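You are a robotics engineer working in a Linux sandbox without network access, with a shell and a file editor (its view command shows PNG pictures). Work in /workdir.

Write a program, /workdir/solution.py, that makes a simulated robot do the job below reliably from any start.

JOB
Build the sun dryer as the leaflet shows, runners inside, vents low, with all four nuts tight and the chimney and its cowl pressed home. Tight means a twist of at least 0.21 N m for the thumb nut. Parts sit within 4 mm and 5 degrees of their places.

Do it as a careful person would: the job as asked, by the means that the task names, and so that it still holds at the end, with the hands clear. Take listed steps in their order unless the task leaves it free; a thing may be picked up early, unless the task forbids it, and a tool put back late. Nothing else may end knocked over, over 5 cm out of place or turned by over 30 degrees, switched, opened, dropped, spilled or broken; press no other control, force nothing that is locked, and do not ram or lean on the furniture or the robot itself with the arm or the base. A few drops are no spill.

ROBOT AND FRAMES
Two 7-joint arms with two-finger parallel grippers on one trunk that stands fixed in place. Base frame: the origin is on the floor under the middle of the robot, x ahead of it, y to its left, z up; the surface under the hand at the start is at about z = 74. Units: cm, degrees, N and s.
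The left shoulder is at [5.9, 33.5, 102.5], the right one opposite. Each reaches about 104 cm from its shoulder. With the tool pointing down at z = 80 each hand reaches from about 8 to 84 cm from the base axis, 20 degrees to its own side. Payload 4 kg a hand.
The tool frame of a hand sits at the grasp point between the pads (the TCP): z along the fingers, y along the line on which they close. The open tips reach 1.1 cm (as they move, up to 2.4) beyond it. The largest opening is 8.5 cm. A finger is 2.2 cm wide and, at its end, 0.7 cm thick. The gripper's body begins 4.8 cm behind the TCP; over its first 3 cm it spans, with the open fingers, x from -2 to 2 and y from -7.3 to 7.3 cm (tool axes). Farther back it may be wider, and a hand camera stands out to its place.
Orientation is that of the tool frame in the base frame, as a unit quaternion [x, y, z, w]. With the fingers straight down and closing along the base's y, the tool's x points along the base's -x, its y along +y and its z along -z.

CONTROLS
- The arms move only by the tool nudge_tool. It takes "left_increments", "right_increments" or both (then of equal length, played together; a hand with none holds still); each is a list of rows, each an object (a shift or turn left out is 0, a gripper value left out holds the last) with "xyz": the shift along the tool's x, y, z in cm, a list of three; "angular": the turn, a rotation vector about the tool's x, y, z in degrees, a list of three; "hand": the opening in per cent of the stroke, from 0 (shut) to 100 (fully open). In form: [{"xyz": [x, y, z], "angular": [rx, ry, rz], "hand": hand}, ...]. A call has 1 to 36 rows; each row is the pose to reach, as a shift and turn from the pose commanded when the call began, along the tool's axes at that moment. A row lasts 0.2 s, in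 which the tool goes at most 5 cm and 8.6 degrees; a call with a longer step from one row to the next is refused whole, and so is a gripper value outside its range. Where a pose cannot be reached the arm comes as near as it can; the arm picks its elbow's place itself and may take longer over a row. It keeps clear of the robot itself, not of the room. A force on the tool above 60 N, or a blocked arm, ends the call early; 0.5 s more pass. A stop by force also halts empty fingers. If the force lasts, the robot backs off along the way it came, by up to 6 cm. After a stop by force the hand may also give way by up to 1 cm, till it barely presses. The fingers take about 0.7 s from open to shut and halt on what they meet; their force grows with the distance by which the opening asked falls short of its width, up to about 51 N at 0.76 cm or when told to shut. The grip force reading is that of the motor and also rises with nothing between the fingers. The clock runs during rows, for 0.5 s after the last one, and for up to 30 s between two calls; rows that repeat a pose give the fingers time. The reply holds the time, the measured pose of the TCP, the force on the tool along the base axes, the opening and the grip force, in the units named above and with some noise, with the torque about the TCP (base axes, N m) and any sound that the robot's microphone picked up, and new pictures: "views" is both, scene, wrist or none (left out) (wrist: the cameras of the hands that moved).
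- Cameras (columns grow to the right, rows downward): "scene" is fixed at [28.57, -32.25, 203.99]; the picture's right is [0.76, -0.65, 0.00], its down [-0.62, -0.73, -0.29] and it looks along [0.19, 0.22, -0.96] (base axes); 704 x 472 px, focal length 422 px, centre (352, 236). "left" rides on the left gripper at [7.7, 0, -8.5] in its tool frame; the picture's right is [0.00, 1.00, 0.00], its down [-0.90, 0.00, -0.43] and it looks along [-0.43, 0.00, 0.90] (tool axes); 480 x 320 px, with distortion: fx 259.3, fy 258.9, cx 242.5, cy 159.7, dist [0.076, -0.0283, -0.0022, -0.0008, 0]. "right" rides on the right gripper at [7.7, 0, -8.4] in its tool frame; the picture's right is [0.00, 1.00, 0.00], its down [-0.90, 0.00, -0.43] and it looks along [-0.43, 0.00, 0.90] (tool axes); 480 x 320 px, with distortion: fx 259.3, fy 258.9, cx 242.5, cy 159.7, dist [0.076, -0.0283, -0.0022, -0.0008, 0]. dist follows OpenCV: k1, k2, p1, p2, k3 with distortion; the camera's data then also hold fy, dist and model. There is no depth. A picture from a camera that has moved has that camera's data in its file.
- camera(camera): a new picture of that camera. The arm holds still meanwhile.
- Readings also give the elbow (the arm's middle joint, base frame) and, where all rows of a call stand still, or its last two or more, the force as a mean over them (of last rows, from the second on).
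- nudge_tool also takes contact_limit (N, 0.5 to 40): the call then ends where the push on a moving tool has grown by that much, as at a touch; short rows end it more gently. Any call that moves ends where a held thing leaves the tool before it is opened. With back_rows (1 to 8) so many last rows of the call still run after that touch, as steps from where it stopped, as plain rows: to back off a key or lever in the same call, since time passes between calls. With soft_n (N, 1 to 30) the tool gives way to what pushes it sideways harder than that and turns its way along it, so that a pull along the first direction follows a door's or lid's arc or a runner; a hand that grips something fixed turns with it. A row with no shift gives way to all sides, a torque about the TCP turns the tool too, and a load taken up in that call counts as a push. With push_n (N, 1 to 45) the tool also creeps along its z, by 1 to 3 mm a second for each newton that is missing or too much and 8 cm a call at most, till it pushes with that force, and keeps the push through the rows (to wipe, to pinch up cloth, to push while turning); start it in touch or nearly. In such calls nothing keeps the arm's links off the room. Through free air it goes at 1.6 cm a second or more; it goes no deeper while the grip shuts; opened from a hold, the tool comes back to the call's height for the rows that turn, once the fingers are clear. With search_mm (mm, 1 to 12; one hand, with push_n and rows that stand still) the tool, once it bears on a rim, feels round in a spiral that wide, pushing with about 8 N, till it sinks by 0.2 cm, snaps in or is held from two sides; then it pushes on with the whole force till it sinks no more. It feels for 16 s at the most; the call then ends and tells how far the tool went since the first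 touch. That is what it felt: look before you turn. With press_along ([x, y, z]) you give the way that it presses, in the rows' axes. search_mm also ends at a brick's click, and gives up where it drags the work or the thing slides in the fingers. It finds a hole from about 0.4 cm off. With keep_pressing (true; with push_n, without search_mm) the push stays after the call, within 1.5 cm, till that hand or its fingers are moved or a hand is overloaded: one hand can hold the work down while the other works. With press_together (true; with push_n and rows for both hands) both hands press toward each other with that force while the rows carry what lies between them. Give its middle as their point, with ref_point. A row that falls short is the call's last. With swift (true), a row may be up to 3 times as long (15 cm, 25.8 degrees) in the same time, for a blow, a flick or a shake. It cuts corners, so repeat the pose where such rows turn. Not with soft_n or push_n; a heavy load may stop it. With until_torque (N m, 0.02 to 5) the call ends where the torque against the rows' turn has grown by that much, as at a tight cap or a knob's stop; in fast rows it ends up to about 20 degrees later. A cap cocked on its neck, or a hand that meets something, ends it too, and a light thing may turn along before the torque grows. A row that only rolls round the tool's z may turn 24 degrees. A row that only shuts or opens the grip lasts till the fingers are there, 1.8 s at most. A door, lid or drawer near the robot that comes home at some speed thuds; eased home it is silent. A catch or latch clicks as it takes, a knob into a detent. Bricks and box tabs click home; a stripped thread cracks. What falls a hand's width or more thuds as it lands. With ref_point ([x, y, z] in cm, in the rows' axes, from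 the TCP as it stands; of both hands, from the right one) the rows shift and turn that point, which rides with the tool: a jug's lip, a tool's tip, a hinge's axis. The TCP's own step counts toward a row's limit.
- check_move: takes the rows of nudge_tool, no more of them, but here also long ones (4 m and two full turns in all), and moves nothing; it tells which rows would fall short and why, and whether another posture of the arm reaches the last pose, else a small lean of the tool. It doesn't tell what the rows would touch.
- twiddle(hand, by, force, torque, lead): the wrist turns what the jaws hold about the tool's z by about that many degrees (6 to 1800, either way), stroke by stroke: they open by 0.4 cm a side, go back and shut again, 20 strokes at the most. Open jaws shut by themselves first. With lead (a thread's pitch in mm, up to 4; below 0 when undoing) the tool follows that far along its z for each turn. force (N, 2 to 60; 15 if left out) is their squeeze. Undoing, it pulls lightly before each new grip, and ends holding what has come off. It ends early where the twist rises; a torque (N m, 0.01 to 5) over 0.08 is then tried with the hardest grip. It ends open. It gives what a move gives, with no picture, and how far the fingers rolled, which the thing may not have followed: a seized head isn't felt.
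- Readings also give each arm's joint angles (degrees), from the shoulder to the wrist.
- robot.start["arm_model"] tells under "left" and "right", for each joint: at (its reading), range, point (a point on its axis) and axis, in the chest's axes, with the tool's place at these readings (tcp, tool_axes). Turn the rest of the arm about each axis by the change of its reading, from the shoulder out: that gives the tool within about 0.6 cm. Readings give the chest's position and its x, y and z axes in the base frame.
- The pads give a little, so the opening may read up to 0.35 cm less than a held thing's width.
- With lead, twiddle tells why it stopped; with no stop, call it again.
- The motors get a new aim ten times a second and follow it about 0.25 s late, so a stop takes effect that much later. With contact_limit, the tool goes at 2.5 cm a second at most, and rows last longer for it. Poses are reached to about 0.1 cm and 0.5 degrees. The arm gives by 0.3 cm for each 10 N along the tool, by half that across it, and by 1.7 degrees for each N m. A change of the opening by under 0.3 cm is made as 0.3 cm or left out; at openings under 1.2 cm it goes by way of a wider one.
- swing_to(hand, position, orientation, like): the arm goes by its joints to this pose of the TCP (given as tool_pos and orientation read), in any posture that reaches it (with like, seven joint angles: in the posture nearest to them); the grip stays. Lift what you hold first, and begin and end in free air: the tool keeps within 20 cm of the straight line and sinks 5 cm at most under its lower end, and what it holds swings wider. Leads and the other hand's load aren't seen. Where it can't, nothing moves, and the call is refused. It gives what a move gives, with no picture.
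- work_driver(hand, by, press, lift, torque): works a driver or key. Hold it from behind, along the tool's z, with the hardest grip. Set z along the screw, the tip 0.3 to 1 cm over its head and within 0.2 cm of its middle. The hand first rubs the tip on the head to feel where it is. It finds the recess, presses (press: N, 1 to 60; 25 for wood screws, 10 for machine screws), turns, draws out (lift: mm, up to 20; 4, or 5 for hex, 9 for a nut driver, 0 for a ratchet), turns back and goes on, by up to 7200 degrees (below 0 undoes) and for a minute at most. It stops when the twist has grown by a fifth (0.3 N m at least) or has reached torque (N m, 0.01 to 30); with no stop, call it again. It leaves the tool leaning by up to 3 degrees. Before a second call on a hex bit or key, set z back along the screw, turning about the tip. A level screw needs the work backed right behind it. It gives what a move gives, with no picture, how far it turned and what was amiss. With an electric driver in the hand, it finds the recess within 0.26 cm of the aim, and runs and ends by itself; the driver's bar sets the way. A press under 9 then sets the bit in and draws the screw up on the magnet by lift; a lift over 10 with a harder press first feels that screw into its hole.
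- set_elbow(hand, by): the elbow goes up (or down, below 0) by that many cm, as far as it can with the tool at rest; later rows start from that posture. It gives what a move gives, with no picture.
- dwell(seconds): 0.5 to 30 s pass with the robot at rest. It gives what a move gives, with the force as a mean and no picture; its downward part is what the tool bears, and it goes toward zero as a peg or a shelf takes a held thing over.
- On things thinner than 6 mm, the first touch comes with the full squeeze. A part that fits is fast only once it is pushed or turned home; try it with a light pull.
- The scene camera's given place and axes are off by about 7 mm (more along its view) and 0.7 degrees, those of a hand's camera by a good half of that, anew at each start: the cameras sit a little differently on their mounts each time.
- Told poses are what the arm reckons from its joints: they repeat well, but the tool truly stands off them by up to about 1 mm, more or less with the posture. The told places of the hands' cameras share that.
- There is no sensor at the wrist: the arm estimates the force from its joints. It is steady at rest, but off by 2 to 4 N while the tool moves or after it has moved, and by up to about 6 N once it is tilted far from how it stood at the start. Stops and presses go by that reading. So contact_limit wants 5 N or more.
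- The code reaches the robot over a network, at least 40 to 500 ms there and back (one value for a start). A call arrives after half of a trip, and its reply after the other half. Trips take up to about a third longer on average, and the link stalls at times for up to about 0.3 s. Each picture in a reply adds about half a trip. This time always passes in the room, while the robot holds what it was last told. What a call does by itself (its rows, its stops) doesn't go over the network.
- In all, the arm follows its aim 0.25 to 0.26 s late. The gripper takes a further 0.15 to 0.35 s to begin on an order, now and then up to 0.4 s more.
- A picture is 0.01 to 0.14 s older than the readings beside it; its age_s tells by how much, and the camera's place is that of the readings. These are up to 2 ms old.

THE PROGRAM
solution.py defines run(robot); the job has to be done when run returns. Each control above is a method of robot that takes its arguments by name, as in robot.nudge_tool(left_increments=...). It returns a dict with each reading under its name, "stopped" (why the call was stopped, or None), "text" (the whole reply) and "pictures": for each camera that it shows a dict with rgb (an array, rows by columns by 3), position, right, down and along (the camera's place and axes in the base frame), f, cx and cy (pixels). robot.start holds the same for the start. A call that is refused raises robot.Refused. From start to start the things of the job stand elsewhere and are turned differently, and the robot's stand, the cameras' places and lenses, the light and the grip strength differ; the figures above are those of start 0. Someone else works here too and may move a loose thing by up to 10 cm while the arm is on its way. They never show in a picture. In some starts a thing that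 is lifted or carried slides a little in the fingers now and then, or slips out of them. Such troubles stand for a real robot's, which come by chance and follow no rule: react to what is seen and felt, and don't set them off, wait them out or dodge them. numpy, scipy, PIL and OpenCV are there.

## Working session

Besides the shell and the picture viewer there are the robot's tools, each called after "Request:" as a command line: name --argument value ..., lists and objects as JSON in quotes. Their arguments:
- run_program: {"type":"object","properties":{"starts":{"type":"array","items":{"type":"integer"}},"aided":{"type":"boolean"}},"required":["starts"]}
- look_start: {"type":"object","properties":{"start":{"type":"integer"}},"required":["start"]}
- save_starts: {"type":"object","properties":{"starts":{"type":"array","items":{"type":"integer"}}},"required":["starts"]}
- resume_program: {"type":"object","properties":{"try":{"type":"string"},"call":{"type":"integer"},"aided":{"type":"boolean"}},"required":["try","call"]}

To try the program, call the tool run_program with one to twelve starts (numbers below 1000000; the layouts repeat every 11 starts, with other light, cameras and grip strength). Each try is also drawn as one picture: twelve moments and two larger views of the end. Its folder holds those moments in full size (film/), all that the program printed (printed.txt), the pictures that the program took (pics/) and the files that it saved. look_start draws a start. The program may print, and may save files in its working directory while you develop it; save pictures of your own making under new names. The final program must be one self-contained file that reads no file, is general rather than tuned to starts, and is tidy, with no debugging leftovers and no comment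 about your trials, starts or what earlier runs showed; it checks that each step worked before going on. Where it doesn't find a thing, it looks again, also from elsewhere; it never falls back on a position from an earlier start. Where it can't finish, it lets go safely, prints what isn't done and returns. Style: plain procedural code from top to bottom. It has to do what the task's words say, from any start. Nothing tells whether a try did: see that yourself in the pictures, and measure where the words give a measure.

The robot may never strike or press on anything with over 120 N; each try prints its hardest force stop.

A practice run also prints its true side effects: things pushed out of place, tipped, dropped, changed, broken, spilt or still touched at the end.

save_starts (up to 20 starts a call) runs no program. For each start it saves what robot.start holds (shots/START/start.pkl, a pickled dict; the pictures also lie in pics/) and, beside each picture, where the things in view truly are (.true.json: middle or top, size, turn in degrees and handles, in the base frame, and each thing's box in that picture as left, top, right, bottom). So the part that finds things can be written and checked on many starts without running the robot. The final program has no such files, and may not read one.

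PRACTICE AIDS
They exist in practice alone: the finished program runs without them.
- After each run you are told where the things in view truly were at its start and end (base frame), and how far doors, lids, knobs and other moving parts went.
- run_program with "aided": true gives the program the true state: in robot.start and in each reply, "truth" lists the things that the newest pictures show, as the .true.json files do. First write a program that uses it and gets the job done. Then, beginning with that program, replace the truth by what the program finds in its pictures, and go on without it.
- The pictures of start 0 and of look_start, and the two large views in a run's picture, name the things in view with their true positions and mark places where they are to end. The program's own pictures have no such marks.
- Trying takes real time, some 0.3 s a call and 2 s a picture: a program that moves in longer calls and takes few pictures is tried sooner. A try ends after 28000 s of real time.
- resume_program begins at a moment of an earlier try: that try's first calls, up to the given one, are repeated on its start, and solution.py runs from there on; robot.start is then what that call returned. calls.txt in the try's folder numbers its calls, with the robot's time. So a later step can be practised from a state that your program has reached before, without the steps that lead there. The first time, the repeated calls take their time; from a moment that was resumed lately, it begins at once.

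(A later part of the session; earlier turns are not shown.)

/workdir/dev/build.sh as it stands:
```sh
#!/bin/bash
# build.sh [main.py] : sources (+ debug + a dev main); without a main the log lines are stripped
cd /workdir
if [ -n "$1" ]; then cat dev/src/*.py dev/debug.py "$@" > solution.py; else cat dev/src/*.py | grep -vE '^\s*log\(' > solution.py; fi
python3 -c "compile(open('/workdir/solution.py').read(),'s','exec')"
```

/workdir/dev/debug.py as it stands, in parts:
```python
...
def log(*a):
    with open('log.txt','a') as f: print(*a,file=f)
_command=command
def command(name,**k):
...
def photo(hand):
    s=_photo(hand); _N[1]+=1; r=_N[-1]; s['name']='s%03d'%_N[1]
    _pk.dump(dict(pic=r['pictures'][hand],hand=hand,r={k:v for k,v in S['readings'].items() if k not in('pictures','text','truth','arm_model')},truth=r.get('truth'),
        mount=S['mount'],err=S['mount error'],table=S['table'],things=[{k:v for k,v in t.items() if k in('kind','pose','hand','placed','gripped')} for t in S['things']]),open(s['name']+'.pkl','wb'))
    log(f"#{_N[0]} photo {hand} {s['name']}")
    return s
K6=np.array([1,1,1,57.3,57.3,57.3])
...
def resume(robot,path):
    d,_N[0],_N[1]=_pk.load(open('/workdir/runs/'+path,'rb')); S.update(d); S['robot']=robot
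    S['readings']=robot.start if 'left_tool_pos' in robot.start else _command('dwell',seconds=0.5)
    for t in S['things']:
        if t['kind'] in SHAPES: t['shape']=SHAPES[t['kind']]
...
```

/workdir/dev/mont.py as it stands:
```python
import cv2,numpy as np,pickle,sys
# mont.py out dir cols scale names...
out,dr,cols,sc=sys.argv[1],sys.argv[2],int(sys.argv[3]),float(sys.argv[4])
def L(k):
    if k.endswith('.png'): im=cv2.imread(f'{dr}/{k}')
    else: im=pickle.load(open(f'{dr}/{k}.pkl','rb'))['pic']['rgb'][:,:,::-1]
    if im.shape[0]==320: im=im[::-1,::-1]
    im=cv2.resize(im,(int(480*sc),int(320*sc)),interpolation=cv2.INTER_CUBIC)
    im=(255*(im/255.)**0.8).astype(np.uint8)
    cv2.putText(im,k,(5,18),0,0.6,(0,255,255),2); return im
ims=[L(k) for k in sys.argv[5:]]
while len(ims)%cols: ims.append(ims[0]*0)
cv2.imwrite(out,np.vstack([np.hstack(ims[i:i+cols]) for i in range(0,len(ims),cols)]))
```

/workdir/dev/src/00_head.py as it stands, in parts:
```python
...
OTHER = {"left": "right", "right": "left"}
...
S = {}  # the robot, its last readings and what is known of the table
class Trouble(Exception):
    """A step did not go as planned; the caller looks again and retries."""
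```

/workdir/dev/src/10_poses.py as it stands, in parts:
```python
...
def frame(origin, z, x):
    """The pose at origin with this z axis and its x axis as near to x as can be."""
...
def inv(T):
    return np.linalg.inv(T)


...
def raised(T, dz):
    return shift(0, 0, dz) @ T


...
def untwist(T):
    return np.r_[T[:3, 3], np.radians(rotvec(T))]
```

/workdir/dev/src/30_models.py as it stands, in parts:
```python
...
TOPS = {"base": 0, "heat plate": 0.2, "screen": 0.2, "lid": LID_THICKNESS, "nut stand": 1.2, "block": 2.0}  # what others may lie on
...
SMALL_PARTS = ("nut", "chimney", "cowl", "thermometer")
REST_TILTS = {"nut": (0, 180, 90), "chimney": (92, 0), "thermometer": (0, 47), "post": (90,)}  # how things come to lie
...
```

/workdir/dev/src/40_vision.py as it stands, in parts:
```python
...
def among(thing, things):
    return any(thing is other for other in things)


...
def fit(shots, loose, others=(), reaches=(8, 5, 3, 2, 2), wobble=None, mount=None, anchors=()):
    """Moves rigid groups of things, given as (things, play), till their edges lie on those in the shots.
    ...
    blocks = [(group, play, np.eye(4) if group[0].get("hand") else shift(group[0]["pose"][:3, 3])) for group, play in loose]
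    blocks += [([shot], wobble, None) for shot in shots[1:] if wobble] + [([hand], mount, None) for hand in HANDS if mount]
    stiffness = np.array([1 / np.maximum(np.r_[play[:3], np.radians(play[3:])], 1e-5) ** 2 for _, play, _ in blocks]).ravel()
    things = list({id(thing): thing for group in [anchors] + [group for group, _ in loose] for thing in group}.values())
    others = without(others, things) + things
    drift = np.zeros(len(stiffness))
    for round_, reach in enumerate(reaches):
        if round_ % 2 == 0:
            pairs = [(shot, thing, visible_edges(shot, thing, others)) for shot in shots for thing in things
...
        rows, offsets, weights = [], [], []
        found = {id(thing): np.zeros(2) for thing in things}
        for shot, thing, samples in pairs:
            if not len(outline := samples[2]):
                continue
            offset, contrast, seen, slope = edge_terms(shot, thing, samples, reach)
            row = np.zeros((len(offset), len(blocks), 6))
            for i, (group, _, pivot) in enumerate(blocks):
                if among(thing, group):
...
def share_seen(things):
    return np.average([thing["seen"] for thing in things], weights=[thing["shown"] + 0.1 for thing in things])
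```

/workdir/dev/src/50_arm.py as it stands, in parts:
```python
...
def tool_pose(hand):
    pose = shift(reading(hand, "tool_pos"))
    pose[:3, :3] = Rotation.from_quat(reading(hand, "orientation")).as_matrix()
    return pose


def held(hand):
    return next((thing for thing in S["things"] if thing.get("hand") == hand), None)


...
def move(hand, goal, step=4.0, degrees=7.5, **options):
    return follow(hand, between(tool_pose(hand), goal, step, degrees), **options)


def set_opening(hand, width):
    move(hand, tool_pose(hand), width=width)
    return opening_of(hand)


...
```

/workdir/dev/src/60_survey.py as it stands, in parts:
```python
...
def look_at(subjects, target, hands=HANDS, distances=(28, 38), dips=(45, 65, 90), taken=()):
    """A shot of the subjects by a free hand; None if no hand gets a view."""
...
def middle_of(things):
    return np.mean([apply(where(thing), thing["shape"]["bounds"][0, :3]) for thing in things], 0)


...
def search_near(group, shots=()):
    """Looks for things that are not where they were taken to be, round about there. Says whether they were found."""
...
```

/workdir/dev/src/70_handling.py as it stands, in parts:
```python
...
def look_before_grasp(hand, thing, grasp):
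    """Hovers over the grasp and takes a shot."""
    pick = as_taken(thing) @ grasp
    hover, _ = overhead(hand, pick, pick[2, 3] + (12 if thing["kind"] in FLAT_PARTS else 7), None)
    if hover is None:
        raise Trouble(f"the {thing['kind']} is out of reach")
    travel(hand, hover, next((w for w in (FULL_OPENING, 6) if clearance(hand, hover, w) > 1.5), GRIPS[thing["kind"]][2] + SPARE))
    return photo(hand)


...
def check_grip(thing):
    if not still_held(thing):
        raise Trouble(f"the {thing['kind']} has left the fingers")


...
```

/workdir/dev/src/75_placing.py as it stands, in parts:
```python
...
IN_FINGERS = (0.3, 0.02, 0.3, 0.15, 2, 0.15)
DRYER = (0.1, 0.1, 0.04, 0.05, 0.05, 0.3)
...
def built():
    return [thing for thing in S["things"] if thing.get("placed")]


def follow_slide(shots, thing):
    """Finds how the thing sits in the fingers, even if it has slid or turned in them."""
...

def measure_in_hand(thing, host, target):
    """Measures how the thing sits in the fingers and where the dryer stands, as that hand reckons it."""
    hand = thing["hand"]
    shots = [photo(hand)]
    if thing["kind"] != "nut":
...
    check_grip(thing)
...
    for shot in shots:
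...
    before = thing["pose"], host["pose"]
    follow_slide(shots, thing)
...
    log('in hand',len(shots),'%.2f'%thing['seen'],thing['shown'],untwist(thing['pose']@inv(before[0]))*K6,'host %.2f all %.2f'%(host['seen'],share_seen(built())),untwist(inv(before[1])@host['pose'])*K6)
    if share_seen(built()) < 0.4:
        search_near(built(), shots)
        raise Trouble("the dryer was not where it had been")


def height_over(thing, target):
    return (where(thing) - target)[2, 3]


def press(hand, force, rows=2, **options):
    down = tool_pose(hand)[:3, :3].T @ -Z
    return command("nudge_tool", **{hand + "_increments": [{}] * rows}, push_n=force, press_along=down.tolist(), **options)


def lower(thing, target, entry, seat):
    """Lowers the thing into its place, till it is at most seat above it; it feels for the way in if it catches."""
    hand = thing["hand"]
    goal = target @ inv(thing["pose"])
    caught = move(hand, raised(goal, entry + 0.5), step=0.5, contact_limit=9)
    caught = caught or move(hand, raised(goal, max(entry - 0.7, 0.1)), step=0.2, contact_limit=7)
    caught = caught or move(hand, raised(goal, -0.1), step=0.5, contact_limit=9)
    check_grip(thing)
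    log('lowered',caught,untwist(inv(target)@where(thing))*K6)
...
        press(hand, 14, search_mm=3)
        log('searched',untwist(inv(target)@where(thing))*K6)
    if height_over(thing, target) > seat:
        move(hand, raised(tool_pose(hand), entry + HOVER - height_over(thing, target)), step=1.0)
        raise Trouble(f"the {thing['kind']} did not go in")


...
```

View /workdir/view/a.png

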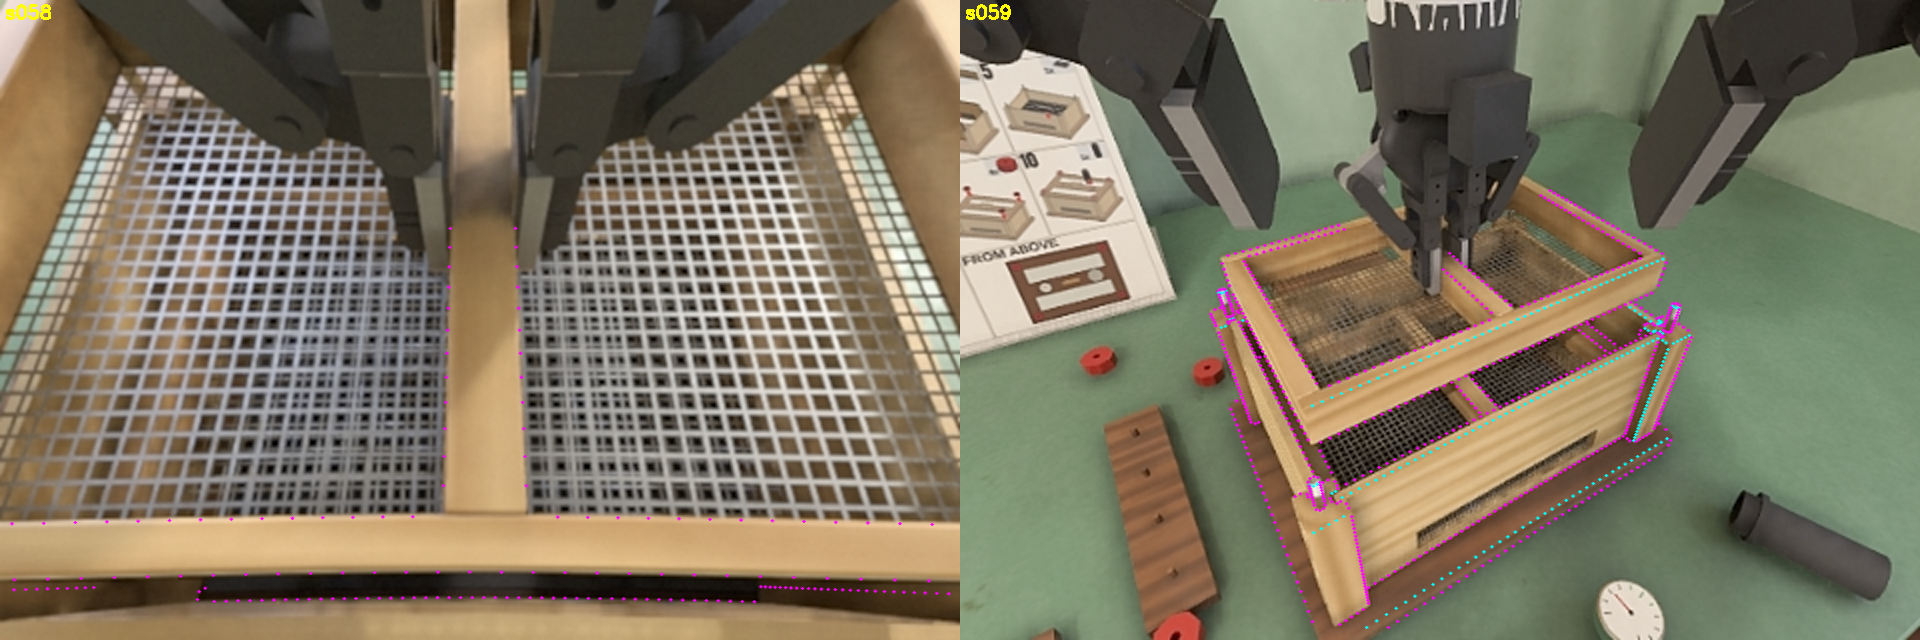

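```bash
cd /workdir; python3 - <<'E'
p='dev/src/40_vision.py'; s=open(p).read()
s=s.replace('''for shot in shots for thing in things]
        rows,''','''for shot in shots for thing in things
                     if not among(thing, shot.get("disregard", ()))]
        rows,''')
open(p,'w').write(s)
p='dev/src/30_models.py'; s=open(p).read()
s=s.replace('''SMALL_PARTS =''','''FLAT_PARTS = ("heat plate", "screen", "lid")
SMALL_PARTS =''')
open(p,'w').write(s)
p='dev/src/70_handling.py'; s=open(p).read()
s=s.replace('''in ("heat plate", "screen", "lid") else''','''in FLAT_PARTS else''')
open(p,'w').write(s)
p='dev/src/75_placing.py'; s=open(p).read()
a=s.index('def measure_in_hand'); b=s.index('def height_over')
s=s[:a]+'''def measure_in_hand(thing, host, target):
    """Measures how the thing sits in the fingers and where the dryer stands, as that hand reckons it."""
    hand = thing["hand"]
    shots = [photo(hand)]
    if thing["kind"] != "nut":
        middle = (middle_of([thing]) + target[:3, 3]) / 2
        shots += filter(None, [look_at([thing, host], middle, [OTHER[hand]], dips=(25, 40, 55), taken=thing.get("watched", ()))])
        thing["watched"] = thing.get("watched", []) + shots[1:]
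    check_grip(thing)
    inner = [part for part in built() if part["kind"] in ("heat plate", "screen")]
    for shot in shots:
        shot["disregard"] = built() if shot is shots[0] and len(shots) > 1 and thing["kind"] in FLAT_PARTS else inner
    before = thing["pose"], host["pose"]
    follow_slide(shots, thing)
    groups = [(built(), DRYER), ([thing], IN_FINGERS)] + [([host], (0.05, 0.05, 0.03, 0.3, 0.3, 0.2))] * (host is not S["base"])
    fit(shots, groups, S["things"], (8, 6, 4, 3, 2, 1.5), (0.1, 0.1, 0.1, 0.2, 0.2, 0.2))
    log('in hand',len(shots),'%.2f'%thing['seen'],thing['shown'],untwist(thing['pose']@inv(before[0]))*K6,'host %.2f all %.2f'%(host['seen'],share_seen(built())),untwist(inv(before[1])@host['pose'])*K6)
    if share_seen(built()) < 0.4:
        search_near(built(), shots)
        raise Trouble("the dryer was not where it had been")


'''+s[b:]
s=s.replace('''    if height_over(thing, target) > seat:
        press(hand, 14''','''    if height_over(thing, target) > seat and thing["kind"] in ("post", *SMALL_PARTS):
        press(hand, 14''')
open(p,'w').write(s)
E
cat > dev/m2.py <<'E'
def peek(tag,hand):
    r=_command('camera',camera=hand)
    log(tag,[(t['name'][:5],t['centre'],t['yaw'],t['tilt'],{k:v for k,v in t.items() if k not in('name','centre','yaw','tilt','size','foot_top_z','box')}) for t in r['truth'] if 'nut' in t['name'] and t['centre'][2]>85])
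def run(robot):
    resume(robot,'011_start1/state_nut.pk')
    nut=held('right'); hand='right'; target=S['base']['pose']@nut['bound for']; entry=1.1
    goal = target @ inv(nut["pose"]); log(target[:3,3])
    look_at([nut],target[:3,3]+Z,['left'],(20,26),(15,25)); peek('hover','left')
    move(hand, raised(goal, entry + 0.4), step=0.5); peek('above','left'); photo('left')
    move(hand, raised(goal, entry - 0.5), step=0.1, contact_limit=6); log(height_over(nut,target)); peek('touch','left'); photo('left')
    for i in range(3):
        r=command('twiddle',hand=hand,by=720,force=15,torque=0.33,lead=1.0); log(height_over(nut,target)); peek('tw','left'); photo('left')
E
dev/build.sh dev/m2.py
```

```text
(no output)
```

Request:
resume_program --try "011_start1" --call 258 --aided true

```text
start 1: the program ran to its end; ended at 707 s after 16 calls; force stops 0; side effects: none; picture: runs/012_start1/film.png
truly, at the start (base frame, cm): dryer base middle [51.4, -8.6, 75.2], turned -89.0 degrees; corner post middle [51.9, -29.0, 82.4], turned -90.0 degrees; corner post middle [57.1, -29.1, 82.4], turned -90.0 degrees; corner post middle [62.3, -29.1, 82.4], turned -90.0 degrees; corner post middle [67.5, -29.1, 82.4], turned -90.0 degrees; end wall middle [68.1, -8.4, 80.3], turned 90.0 degrees; vented wall middle [75.5, -8.4, 80.3], turned -90.0 degrees; end wall middle [71.5, -8.4, 80.3], turned 90.0 degrees; vented wall middle [78.9, -8.4, 80.3], turned -90.0 degrees; heat plate middle [65.3, 30.4, 75.4], turned -177.0 degrees; drying screen middle [38.5, -50.2, 75.4], turned -86.0 degrees; drying screen middle [63.9, -53.7, 75.4], turned 110.0 degrees; glazed lid middle [38.6, 35.1, 75.9], turned -86.0 degrees; thermometer middle [32.0, -10.5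, 75.7], turned -163.0 degrees; thumb nut middle [24.9, 13.3, 74.8], turned -122.0 degrees; thumb nut middle [45.6, 14.2, 74.8], turned 140.0 degrees
truly, at the end (base frame, cm): dryer base middle [51.4, -8.6, 75.2], turned -89.0 degrees; corner post middle [41.9, 4.4, 82.2], turned -90.0 degrees; corner post middle [60.3, 4.8, 82.2], turned 180.0 degrees; vented wall middle [60.6, -8.4, 81.9], turned -89.0 degrees; vented wall middle [42.2, -8.8, 81.9], turned -89.0 degrees; heat plate middle [51.2, -8.5, 77.8], turned 91.0 degrees; drying screen middle [51.2, -8.7, 82.2], turned -88.0 degrees; drying screen middle [51.3, -8.7, 85.0], turned 92.0 degrees; glazed lid middle [51.4, -8.7, 89.3], turned -89.0 degrees; thermometer middle [32.0, -10.5, 75.7], turned -163.0 degrees; thumb nut middle [57.9, 2.3, 89.1], turned 103.0 degrees; thumb nut middle [45.6, 14.2, 74.8], turned 140.0 degrees; thumb nut middle [69.1, 7.8, 74.8], turned 10.0 degrees; thumb nut middle [76.3, 16.8, 74.8], turned -42.0 degrees; cowl middle [34.1, 12.2, 76.1], turned 6.0 degrees; peg board middle [57.1, 14.3, 75.0], turned -87.0 degrees
```

```bash
cd /workdir; cat runs/012_start1/log.txt | sed 's/ rt=[0-9]*//' | cut -c1-520; python3 dev/mont.py view/a.png runs/012_start1 3 1.2 s069 s070 s071 s072 s073
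```

```text
[60.23  4.77 88.59]
hover [('thumb', [60.4, 4.6, 93.6], -156.0, 1, {})]
#259 t=567.2  r nudge n=5  p=[60.17, 4.77, 92.95] e=[-0.03, -0.01, 0.03, 0.02, 0.32, -0.08] F=[-1.0, -0.4, -2.0] T=[-0.07, -0.12, -0.12] w=2.68 q=[27, 58, -29, 38, 25, 88, 92] 
above [('thumb', [60.2, 4.7, 91.4], -156.0, 0, {})]
#260 photo left s069
#261 t=570.8  r nudge n=10 {'contact_limit': 6} p=[60.16, 4.86, 92.02] e=[-0.04, 0.08, -0.0, -0.4, -0.13, -0.08] F=[-1.2, 0.4, -1.4] T=[-0.07, -0.17, -0.11] w=2.68 q=[27, 58, -29, 39, 25, 86, 91] 
0.5968003412115905
touch [('thumb', [60.3, 4.8, 90.5], -156.0, 0, {})]
#262 photo left s070
#263 t=596.6  r twidd n=0 {'by': 720, 'force': 15, 'torque': 0.33, 'lead': 1.0} p=[60.14, 4.77, 91.72]  F=[-1.1, 0.1, -2.0] T=[-0.08, -0.21, 0.07] w=0.51 q=[31, 56, -12, 41, 10, 83, 7] the grip shut on nothing fingers rolled: 270.0 strokes: 2
0.29647411528283385
tw [('thumb', [57.8, 2.4, 89.2], 103.0, 0, {})]
#264 photo left s071
#265 t=646.4  r twidd n=0 {'by': 720, 'force': 15, 'torque': 0.33, 'lead': 1.0} p=[60.23, 4.91, 91.67]  F=[-1.5, 0.4, -0.8] T=[-0.07, -0.04, -0.01] w=1.27 q=[43, 56, 24, 42, -19, 84, -161]  fingers rolled: 720.0 strokes: 5
0.24689203396307846
tw [('thumb', [57.9, 2.3, 89.1], 103.0, 0, {})]
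#266 photo left s072
#267 t=706.3  r twidd n=0 {'by': 720, 'force': 15, 'torque': 0.33, 'lead': 1.0} p=[60.27, 4.95, 91.63]  F=[-0.1, 1.4, -0.7] T=[-0.27, -0.01, -0.13] w=1.27 q=[44, 56, 26, 44, -20, 83, -161]  fingers rolled: 720.0 strokes: 5
0.20785480234309262
tw [('thumb', [57.9, 2.3, 89.1], 103.0, 0, {})]
#268 photo left s073
```

View /workdir/view/a.png

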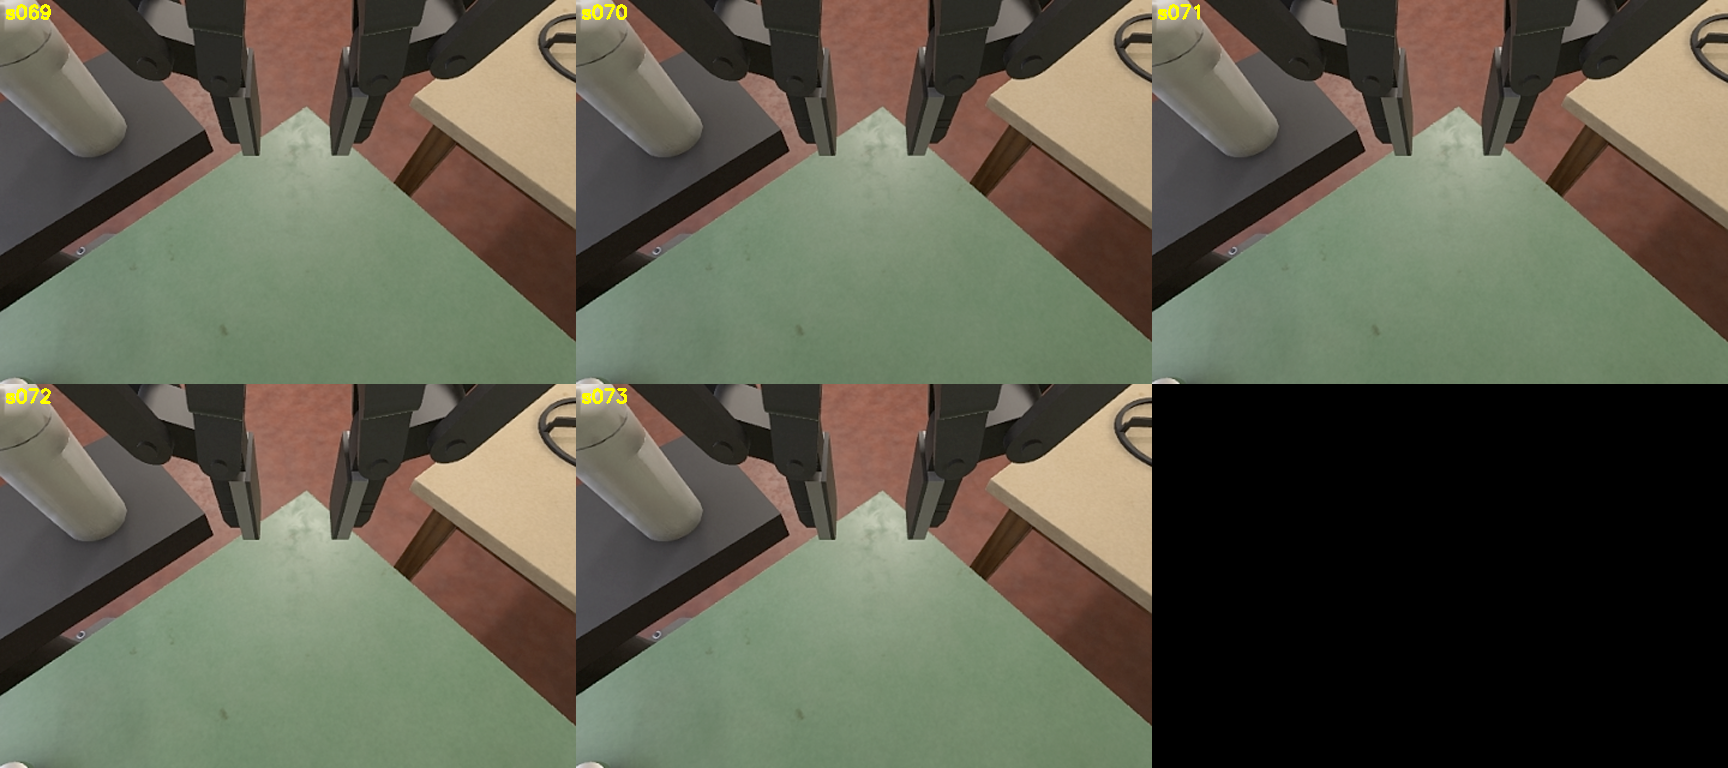

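```bash
cd /workdir
cat > dev/m2.py <<'E'
def peek(tag,hand='right'):
    r=_command('camera',camera=hand)
    log(tag,'h=%.2f'%height_over(nut,target),[(t['centre'],t['yaw'],t['tilt']) for t in r['truth'] if 'nut' in t['name'] and t['centre'][2]>85])
def roll(hand,deg,sink=0,**o):
    n=int(np.ceil(abs(deg)/23))
    return command('nudge_tool',**{hand+'_increments':[{'angular':[0,0,deg*(i+1)/n],'xyz':[0,0,sink*(i+1)/n]} for i in range(n)]},**o)
def run(robot):
    global nut,target
    resume(robot,'011_start1/state_nut.pk')
    nut=held('right'); hand='right'; entry=1.1
    measure_in_hand(nut,S['base'],S['base']['pose']@nut['bound for'])
    target=S['base']['pose']@nut['bound for']
    goal = target @ inv(nut["pose"]); log(target[:3,3])
    move(hand, raised(goal, entry + 0.5), step=0.5); peek('above')
    roll(hand,-225); peek('rolled'); photo(hand)
    goal=frame(goal[:3,3],goal[:3,2],tool_pose(hand)[:3,0])
    move(hand, raised(goal, entry + 0.3), step=0.5); peek('above')
    move(hand, raised(goal, entry - 0.7), step=0.1, contact_limit=6); peek('touch')
    press(hand,8); peek('pressed')
    for i in range(3):
        roll(hand,90,push_n=8); peek('turned')
    photo(hand)
    for i in range(2):
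        set_opening(hand,3.8); peek('open'); roll(hand,-270); set_opening(hand,0); peek('closed'); roll(hand,270,push_n=4,until_torque=0.3); peek('turned')
E
dev/build.sh dev/m2.py
```

```text
(no output)
```

Request:
resume_program --try "011_start1" --call 258 --aided true

```text
start 1: the program ran to its end; ended at 620 s after 33 calls; force stops 0; side effects: sun lid is still touched; sun nut1 is still touched; picture: runs/013_start1/film.png
truly, at the start (base frame, cm): dryer base middle [51.4, -8.6, 75.2], turned -89.0 degrees; corner post middle [51.9, -29.0, 82.4], turned -90.0 degrees; corner post middle [57.1, -29.1, 82.4], turned -90.0 degrees; corner post middle [62.3, -29.1, 82.4], turned -90.0 degrees; corner post middle [67.5, -29.1, 82.4], turned -90.0 degrees; end wall middle [68.1, -8.4, 80.3], turned 90.0 degrees; vented wall middle [75.5, -8.4, 80.3], turned -90.0 degrees; end wall middle [71.5, -8.4, 80.3], turned 90.0 degrees; vented wall middle [78.9, -8.4, 80.3], turned -90.0 degrees; heat plate middle [65.3, 30.4, 75.4], turned -177.0 degrees; drying screen middle [38.5, -50.2, 75.4], turned -86.0 degrees; drying screen middle [63.9, -53.7, 75.4], turned 110.0 degrees; glazed lid middle [38.6, 35.1, 75.9], turned -86.0 degrees; thermometer middle [32.0, -10.5, 75.7], turned -163.0 degrees; thumb nut middle [24.9, 13.3, 74.8], turned -122.0 degrees; thumb nut middle [45.6, 14.2, 74.8], turned 140.0 degrees
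truly, at the end (base frame, cm): dryer base middle [51.4, -8.6, 75.2], turned -89.0 degrees; corner post middle [41.9, 4.4, 82.2], turned -90.0 degrees; corner post middle [42.4, -22.0, 82.2], turned 1.0 degrees; corner post middle [60.3, 4.8, 82.2], turned 180.0 degrees; vented wall middle [60.6, -8.4, 81.9], turned -89.0 degrees; vented wall middle [42.2, -8.8, 81.9], turned -89.0 degrees; heat plate middle [51.2, -8.5, 77.8], turned 91.0 degrees; drying screen middle [51.3, -8.7, 82.2], turned -89.0 degrees; drying screen middle [51.4, -8.7, 85.0], turned 92.0 degrees; glazed lid middle [51.4, -8.6, 89.3], turned -89.0 degrees; thermometer middle [32.0, -10.5, 75.7], turned -163.0 degrees; thumb nut middle [60.3, 4.8, 89.9], turned 96.0 degrees; thumb nut middle [45.6, 14.2, 74.8], turned 140.0 degrees; thumb nut middle [76.3, 16.8, 74.8], turned -42.0 degrees; chimney middle [29.8, -25.3, 75.8], turned -153.0 degrees; cowl middle [34.1, 12.2, 76.1], turned 6.0 degrees
```

```bash
cd /workdir; cat runs/013_start1/log.txt | sed 's/ rt=[0-9]*//' | cut -c1-330
```

```text
#259 photo right s069
in hand 1 0.85 22.0 [-0.05 -0.01 -0.31  0.   -0.01  0.  ] host 0.86 all 0.83 [ 0.06  0.06 -0.01 -0.    0.01 -0.08]
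[60.31  4.69 88.59]
#260 t=567.3  r nudge n=5  p=[60.24, 4.76, 92.8] e=[-0.01, 0.01, 0.09, 0.0, 0.31, -0.0] F=[-0.6, 0.3, -1.1] T=[-0.12, -0.01, -0.18] w=2.68 q=[27, 58, -29, 38, 25, 88, 92] 
above h=1.69 [([60.3, 4.7, 91.2], -156.0, 0)]
#261 t=570.8 roll r nudge n=10  p=[60.15, 4.78, 92.72] e=[-0.09, 0.02, -0.08, -0.13, -0.43, -127.16] F=[-1.4, -0.8, -0.6] T=[0.07, -0.01, 0.03] w=2.68 q=[20, 76, -103, 38, 92, 109, 176]  right hand out of reach, approached as far as the arm can: row 5 (row 5: joint 7 at its end (1 is at the shoulder); short by 0.1 cm and 15.0 de
rolled h=1.61 [([60.2, 4.8, 91.2], -58.0, 1)]
#262 photo right s070
#263 t=572.7  r nudge n=1  p=[60.27, 4.68, 92.51] e=[0.02, -0.07, 0.0, -0.19, -0.4, -0.0] F=[-1.1, 0.6, 0.1] T=[-0.07, 0.05, 0.01] w=2.68 q=[19, 76, -103, 39, 92, 108, 175] 
above h=1.40 [([60.3, 4.7, 90.9], -58.0, 1)]
#264 t=576.2  r nudge n=11 {'contact_limit': 6} p=[60.23, 4.79, 91.65] e=[-0.02, 0.04, 0.14, -0.09, 0.17, 0.1] F=[-1.5, -0.1, 2.1] T=[0.01, 0.03, 0.01] w=2.68 q=[19, 77, -102, 39, 92, 108, 175] 
touch h=0.54 [([60.3, 4.9, 90.0], -58.0, 0)]
#265 t=577.8 press r nudge n=2 {'push_n': 8, 'press_along': [-0.0018239270429182828, 0.0035598576056957714, 0.999992000319987]} p=[60.23, 4.78, 91.65] e=[0.0, -0.01, 0.0, 0.05, -0.1, 0.0] F=[-1.6, -0.3, 6.3] T=[0.0, 0.09, 0.0] w=2.68 q=[19, 77, -102, 39, 91, 108, 175] 
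pressed h=0.54 [([60.3, 4.9, 90.0], -58.0, 0)]
#266 t=581.4 roll r nudge n=4 {'push_n': 8} p=[60.22, 4.83, 91.61] e=[-0.01, 0.05, -0.04, -0.03, 0.02, -0.0] F=[-1.1, 0.3, 7.8] T=[-0.3, -0.11, 0.03] w=2.68 q=[19, 75, -94, 39, 83, 104, 85] 
turned h=0.50 [([60.3, 4.8, 90.0], -148.0, 0)]
#267 t=585.0 roll r nudge n=4 {'push_n': 8} p=[60.25, 4.8, 91.58] e=[0.03, -0.03, -0.03, -0.02, -0.18, -0.1] F=[0.2, 0.0, 8.2] T=[-0.24, 0.11, 0.08] w=2.68 q=[18, 71, -83, 39, 73, 100, -4] 
turned h=0.47 [([60.2, 4.7, 90.0], 122.0, 0)]
#268 t=588.5 roll r nudge n=4 {'push_n': 8} p=[60.32, 4.75, 91.55] e=[0.07, -0.05, -0.03, 0.2, 0.36, -0.05] F=[-0.9, 0.1, 6.6] T=[-0.22, -0.02, 0.1] w=2.68 q=[19, 68, -70, 39, 61, 96, -92] 
turned h=0.44 [([60.2, 4.8, 90.0], 32.0, 0)]
#269 photo right s071
#270 t=591.2 set_opening r nudge n=1  p=[60.31, 4.74, 91.55] e=[-0.01, -0.01, 0.0, 0.11, -0.04, 0.0] F=[-1.1, 1.9, -0.5] T=[-0.15, -0.25, 0.05] w=3.84 q=[19, 68, -70, 39, 61, 95, -92] 
open h=0.44 [([60.3, 4.8, 90.0], 32.0, 0)]
#271 t=597.2 roll r nudge n=12  p=[60.26, 4.77, 91.03] e=[-0.05, 0.03, -0.52, 0.25, 0.09, 0.15] F=[-0.2, 0.4, -2.4] T=[-0.1, -0.06, 0.28] w=3.84 q=[18, 74, -90, 40, 79, 102, 175] 
#272 t=598.6 set_opening r nudge n=1  p=[60.24, 4.81, 91.04] e=[-0.02, 0.04, 0.01, -0.05, -0.15, -0.15] F=[-1.0, 0.8, -1.4] T=[-0.13, -0.2, 0.25] w=2.64 q=[18, 74, -90, 40, 79, 102, 175] 
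closed h=-0.07 [([60.2, 4.8, 90.0], 32.0, 0)]
#273 t=606.9 roll r nudge n=12 {'push_n': 4, 'until_torque': 0.3} p=[60.3, 4.78, 90.95] e=[0.06, -0.03, -0.09, -0.34, -0.01, 0.37] F=[-1.0, 0.5, 2.9] T=[-0.14, -0.03, 0.18] w=2.64 q=[22, 63, -50, 40, 43, 89, -86] 
turned h=-0.16 [([60.3, 4.8, 89.9], 122.0, 0)]
#274 t=609.2 set_opening r nudge n=1  p=[60.29, 4.78, 90.94] e=[-0.01, 0.0, -0.01, -0.11, 0.03, -0.11] F=[-1.3, 0.7, -1.4] T=[-0.08, -0.05, 0.04] w=3.84 q=[22, 63, -50, 40, 43, 89, -87] 
open h=-0.17 [([60.3, 4.8, 89.9], 122.0, 0)]
#275 t=615.1 roll r nudge n=12  p=[60.26, 4.73, 90.84] e=[-0.03, -0.05, -0.1, 0.14, 0.07, -0.1] F=[-1.4, 0.6, 3.6] T=[-0.09, -0.01, -0.07] w=3.84 q=[18, 72, -84, 40, 74, 100, 176] 
#276 t=616.9 set_opening r nudge n=1  p=[60.29, 4.75, 90.98] e=[0.03, 0.02, 0.14, 0.15, -0.05, 0.15] F=[0.1, 0.2, 7.0] T=[0.05, 0.22, -0.03] w=2.68 q=[18, 72, -84, 40, 74, 100, 176] 
closed h=-0.13 [([60.3, 4.8, 89.9], 122.0, 0)]
#277 t=619.3 roll r nudge n=12 {'push_n': 4, 'until_torque': 0.3} p=[60.28, 4.75, 90.97] e=[-0.01, 0.0, -0.01, 0.08, 0.15, -116.17] F=[-2.3, 1.3, 0.9] T=[0.0, -0.3, -0.08] w=2.68 q=[18, 71, -81, 40, 71, 98, 150] stopped in row 2 (right hand): the torque grew by the amount asked; the commanded pose is now the measured one
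turned h=-0.14 [([60.3, 4.8, 89.9], 96.0, 0)]
```

```bash
cd /workdir; ls; wc -l dev/src/*; cat dev/build.sh; cat dev/src/00_head.py dev/src/10_poses.py
```

```text
dev
pics
runs
shots
solution.py
start0
view
   24 dev/src/00_head.py
   65 dev/src/10_poses.py
  117 dev/src/20_shapes.py
  105 dev/src/30_models.py
  189 dev/src/40_vision.py
  188 dev/src/45_search.py
  316 dev/src/50_arm.py
  165 dev/src/60_survey.py
  232 dev/src/70_handling.py
   87 dev/src/75_placing.py
  102 dev/src/80_steps.py
 1590 total
#!/bin/bash
# build.sh [main.py] : sources (+ debug + a dev main); without a main the log lines are stripped
cd /workdir
if [ -n "$1" ]; then cat dev/src/*.py dev/debug.py "$@" > solution.py; else cat dev/src/*.py | grep -vE '^\s*log\(' > solution.py; fi
python3 -c "compile(open('/workdir/solution.py').read(),'s','exec')"
"""Builds the sun dryer with two arms.

Every part is found in the hand cameras' pictures and measured by fitting the edges of its model; it is measured
once more in the hand before it is put in, and checked in its place afterwards.
Poses are 4 x 4 matrices; units are cm, degrees and N.
"""
import functools
import itertools

import cv2
import numpy as np
from scipy import ndimage
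from scipy.spatial.transform import Rotation

HANDS = ("left", "right")
OTHER = {"left": "right", "right": "left"}
X, Y, Z = np.eye(3)
S = {}  # the robot, its last readings and what is known of the table


class Trouble(Exception):
    """A step did not go as planned; the caller looks again and retries."""


# ---------------------------------------------------------------- poses

def shift(*v):
    T = np.eye(4)
    T[:3, 3] = v[0] if len(v) == 1 else v
    return T


def turn(axis, degrees=1.0):
    T = np.eye(4)
    T[:3, :3] = Rotation.from_rotvec(np.asarray(axis, float) * degrees, degrees=True).as_matrix()
    return T


def frame(origin, z, x):
    """The pose at origin with this z axis and its x axis as near to x as can be."""
    z = unit(z)
    x = unit(x - np.dot(x, z) * z)
    T = shift(origin)
    T[:3, :3] = np.stack([x, np.cross(z, x), z], 1)
    return T


def inv(T):
    return np.linalg.inv(T)


def unit(v):
    return v / np.maximum(np.linalg.norm(v, axis=-1, keepdims=True), 1e-9)


def apply(T, points):
    return np.asarray(points, float) @ T[:3, :3].T + T[:3, 3]


def rotvec(T):
    return Rotation.from_matrix(T[:3, :3]).as_rotvec(degrees=True)


def heading(T):
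    return np.degrees(np.arctan2(T[1, 0], T[0, 0]))


def angle(a, b):
    return np.degrees(np.arccos(np.clip(np.dot(unit(a), unit(b)), -1, 1)))


def apart(A, B):
    """Distance and angle between two poses."""
    return np.linalg.norm(A[:3, 3] - B[:3, 3]), np.linalg.norm(rotvec(inv(A) @ B))


def raised(T, dz):
    return shift(0, 0, dz) @ T


def twist(v):
    """The pose for a shift v[:3] and a turn v[3:] in radians."""
    return shift(v[:3]) @ turn(np.degrees(v[3:]))


def untwist(T):
    return np.r_[T[:3, 3], np.radians(rotvec(T))]
```

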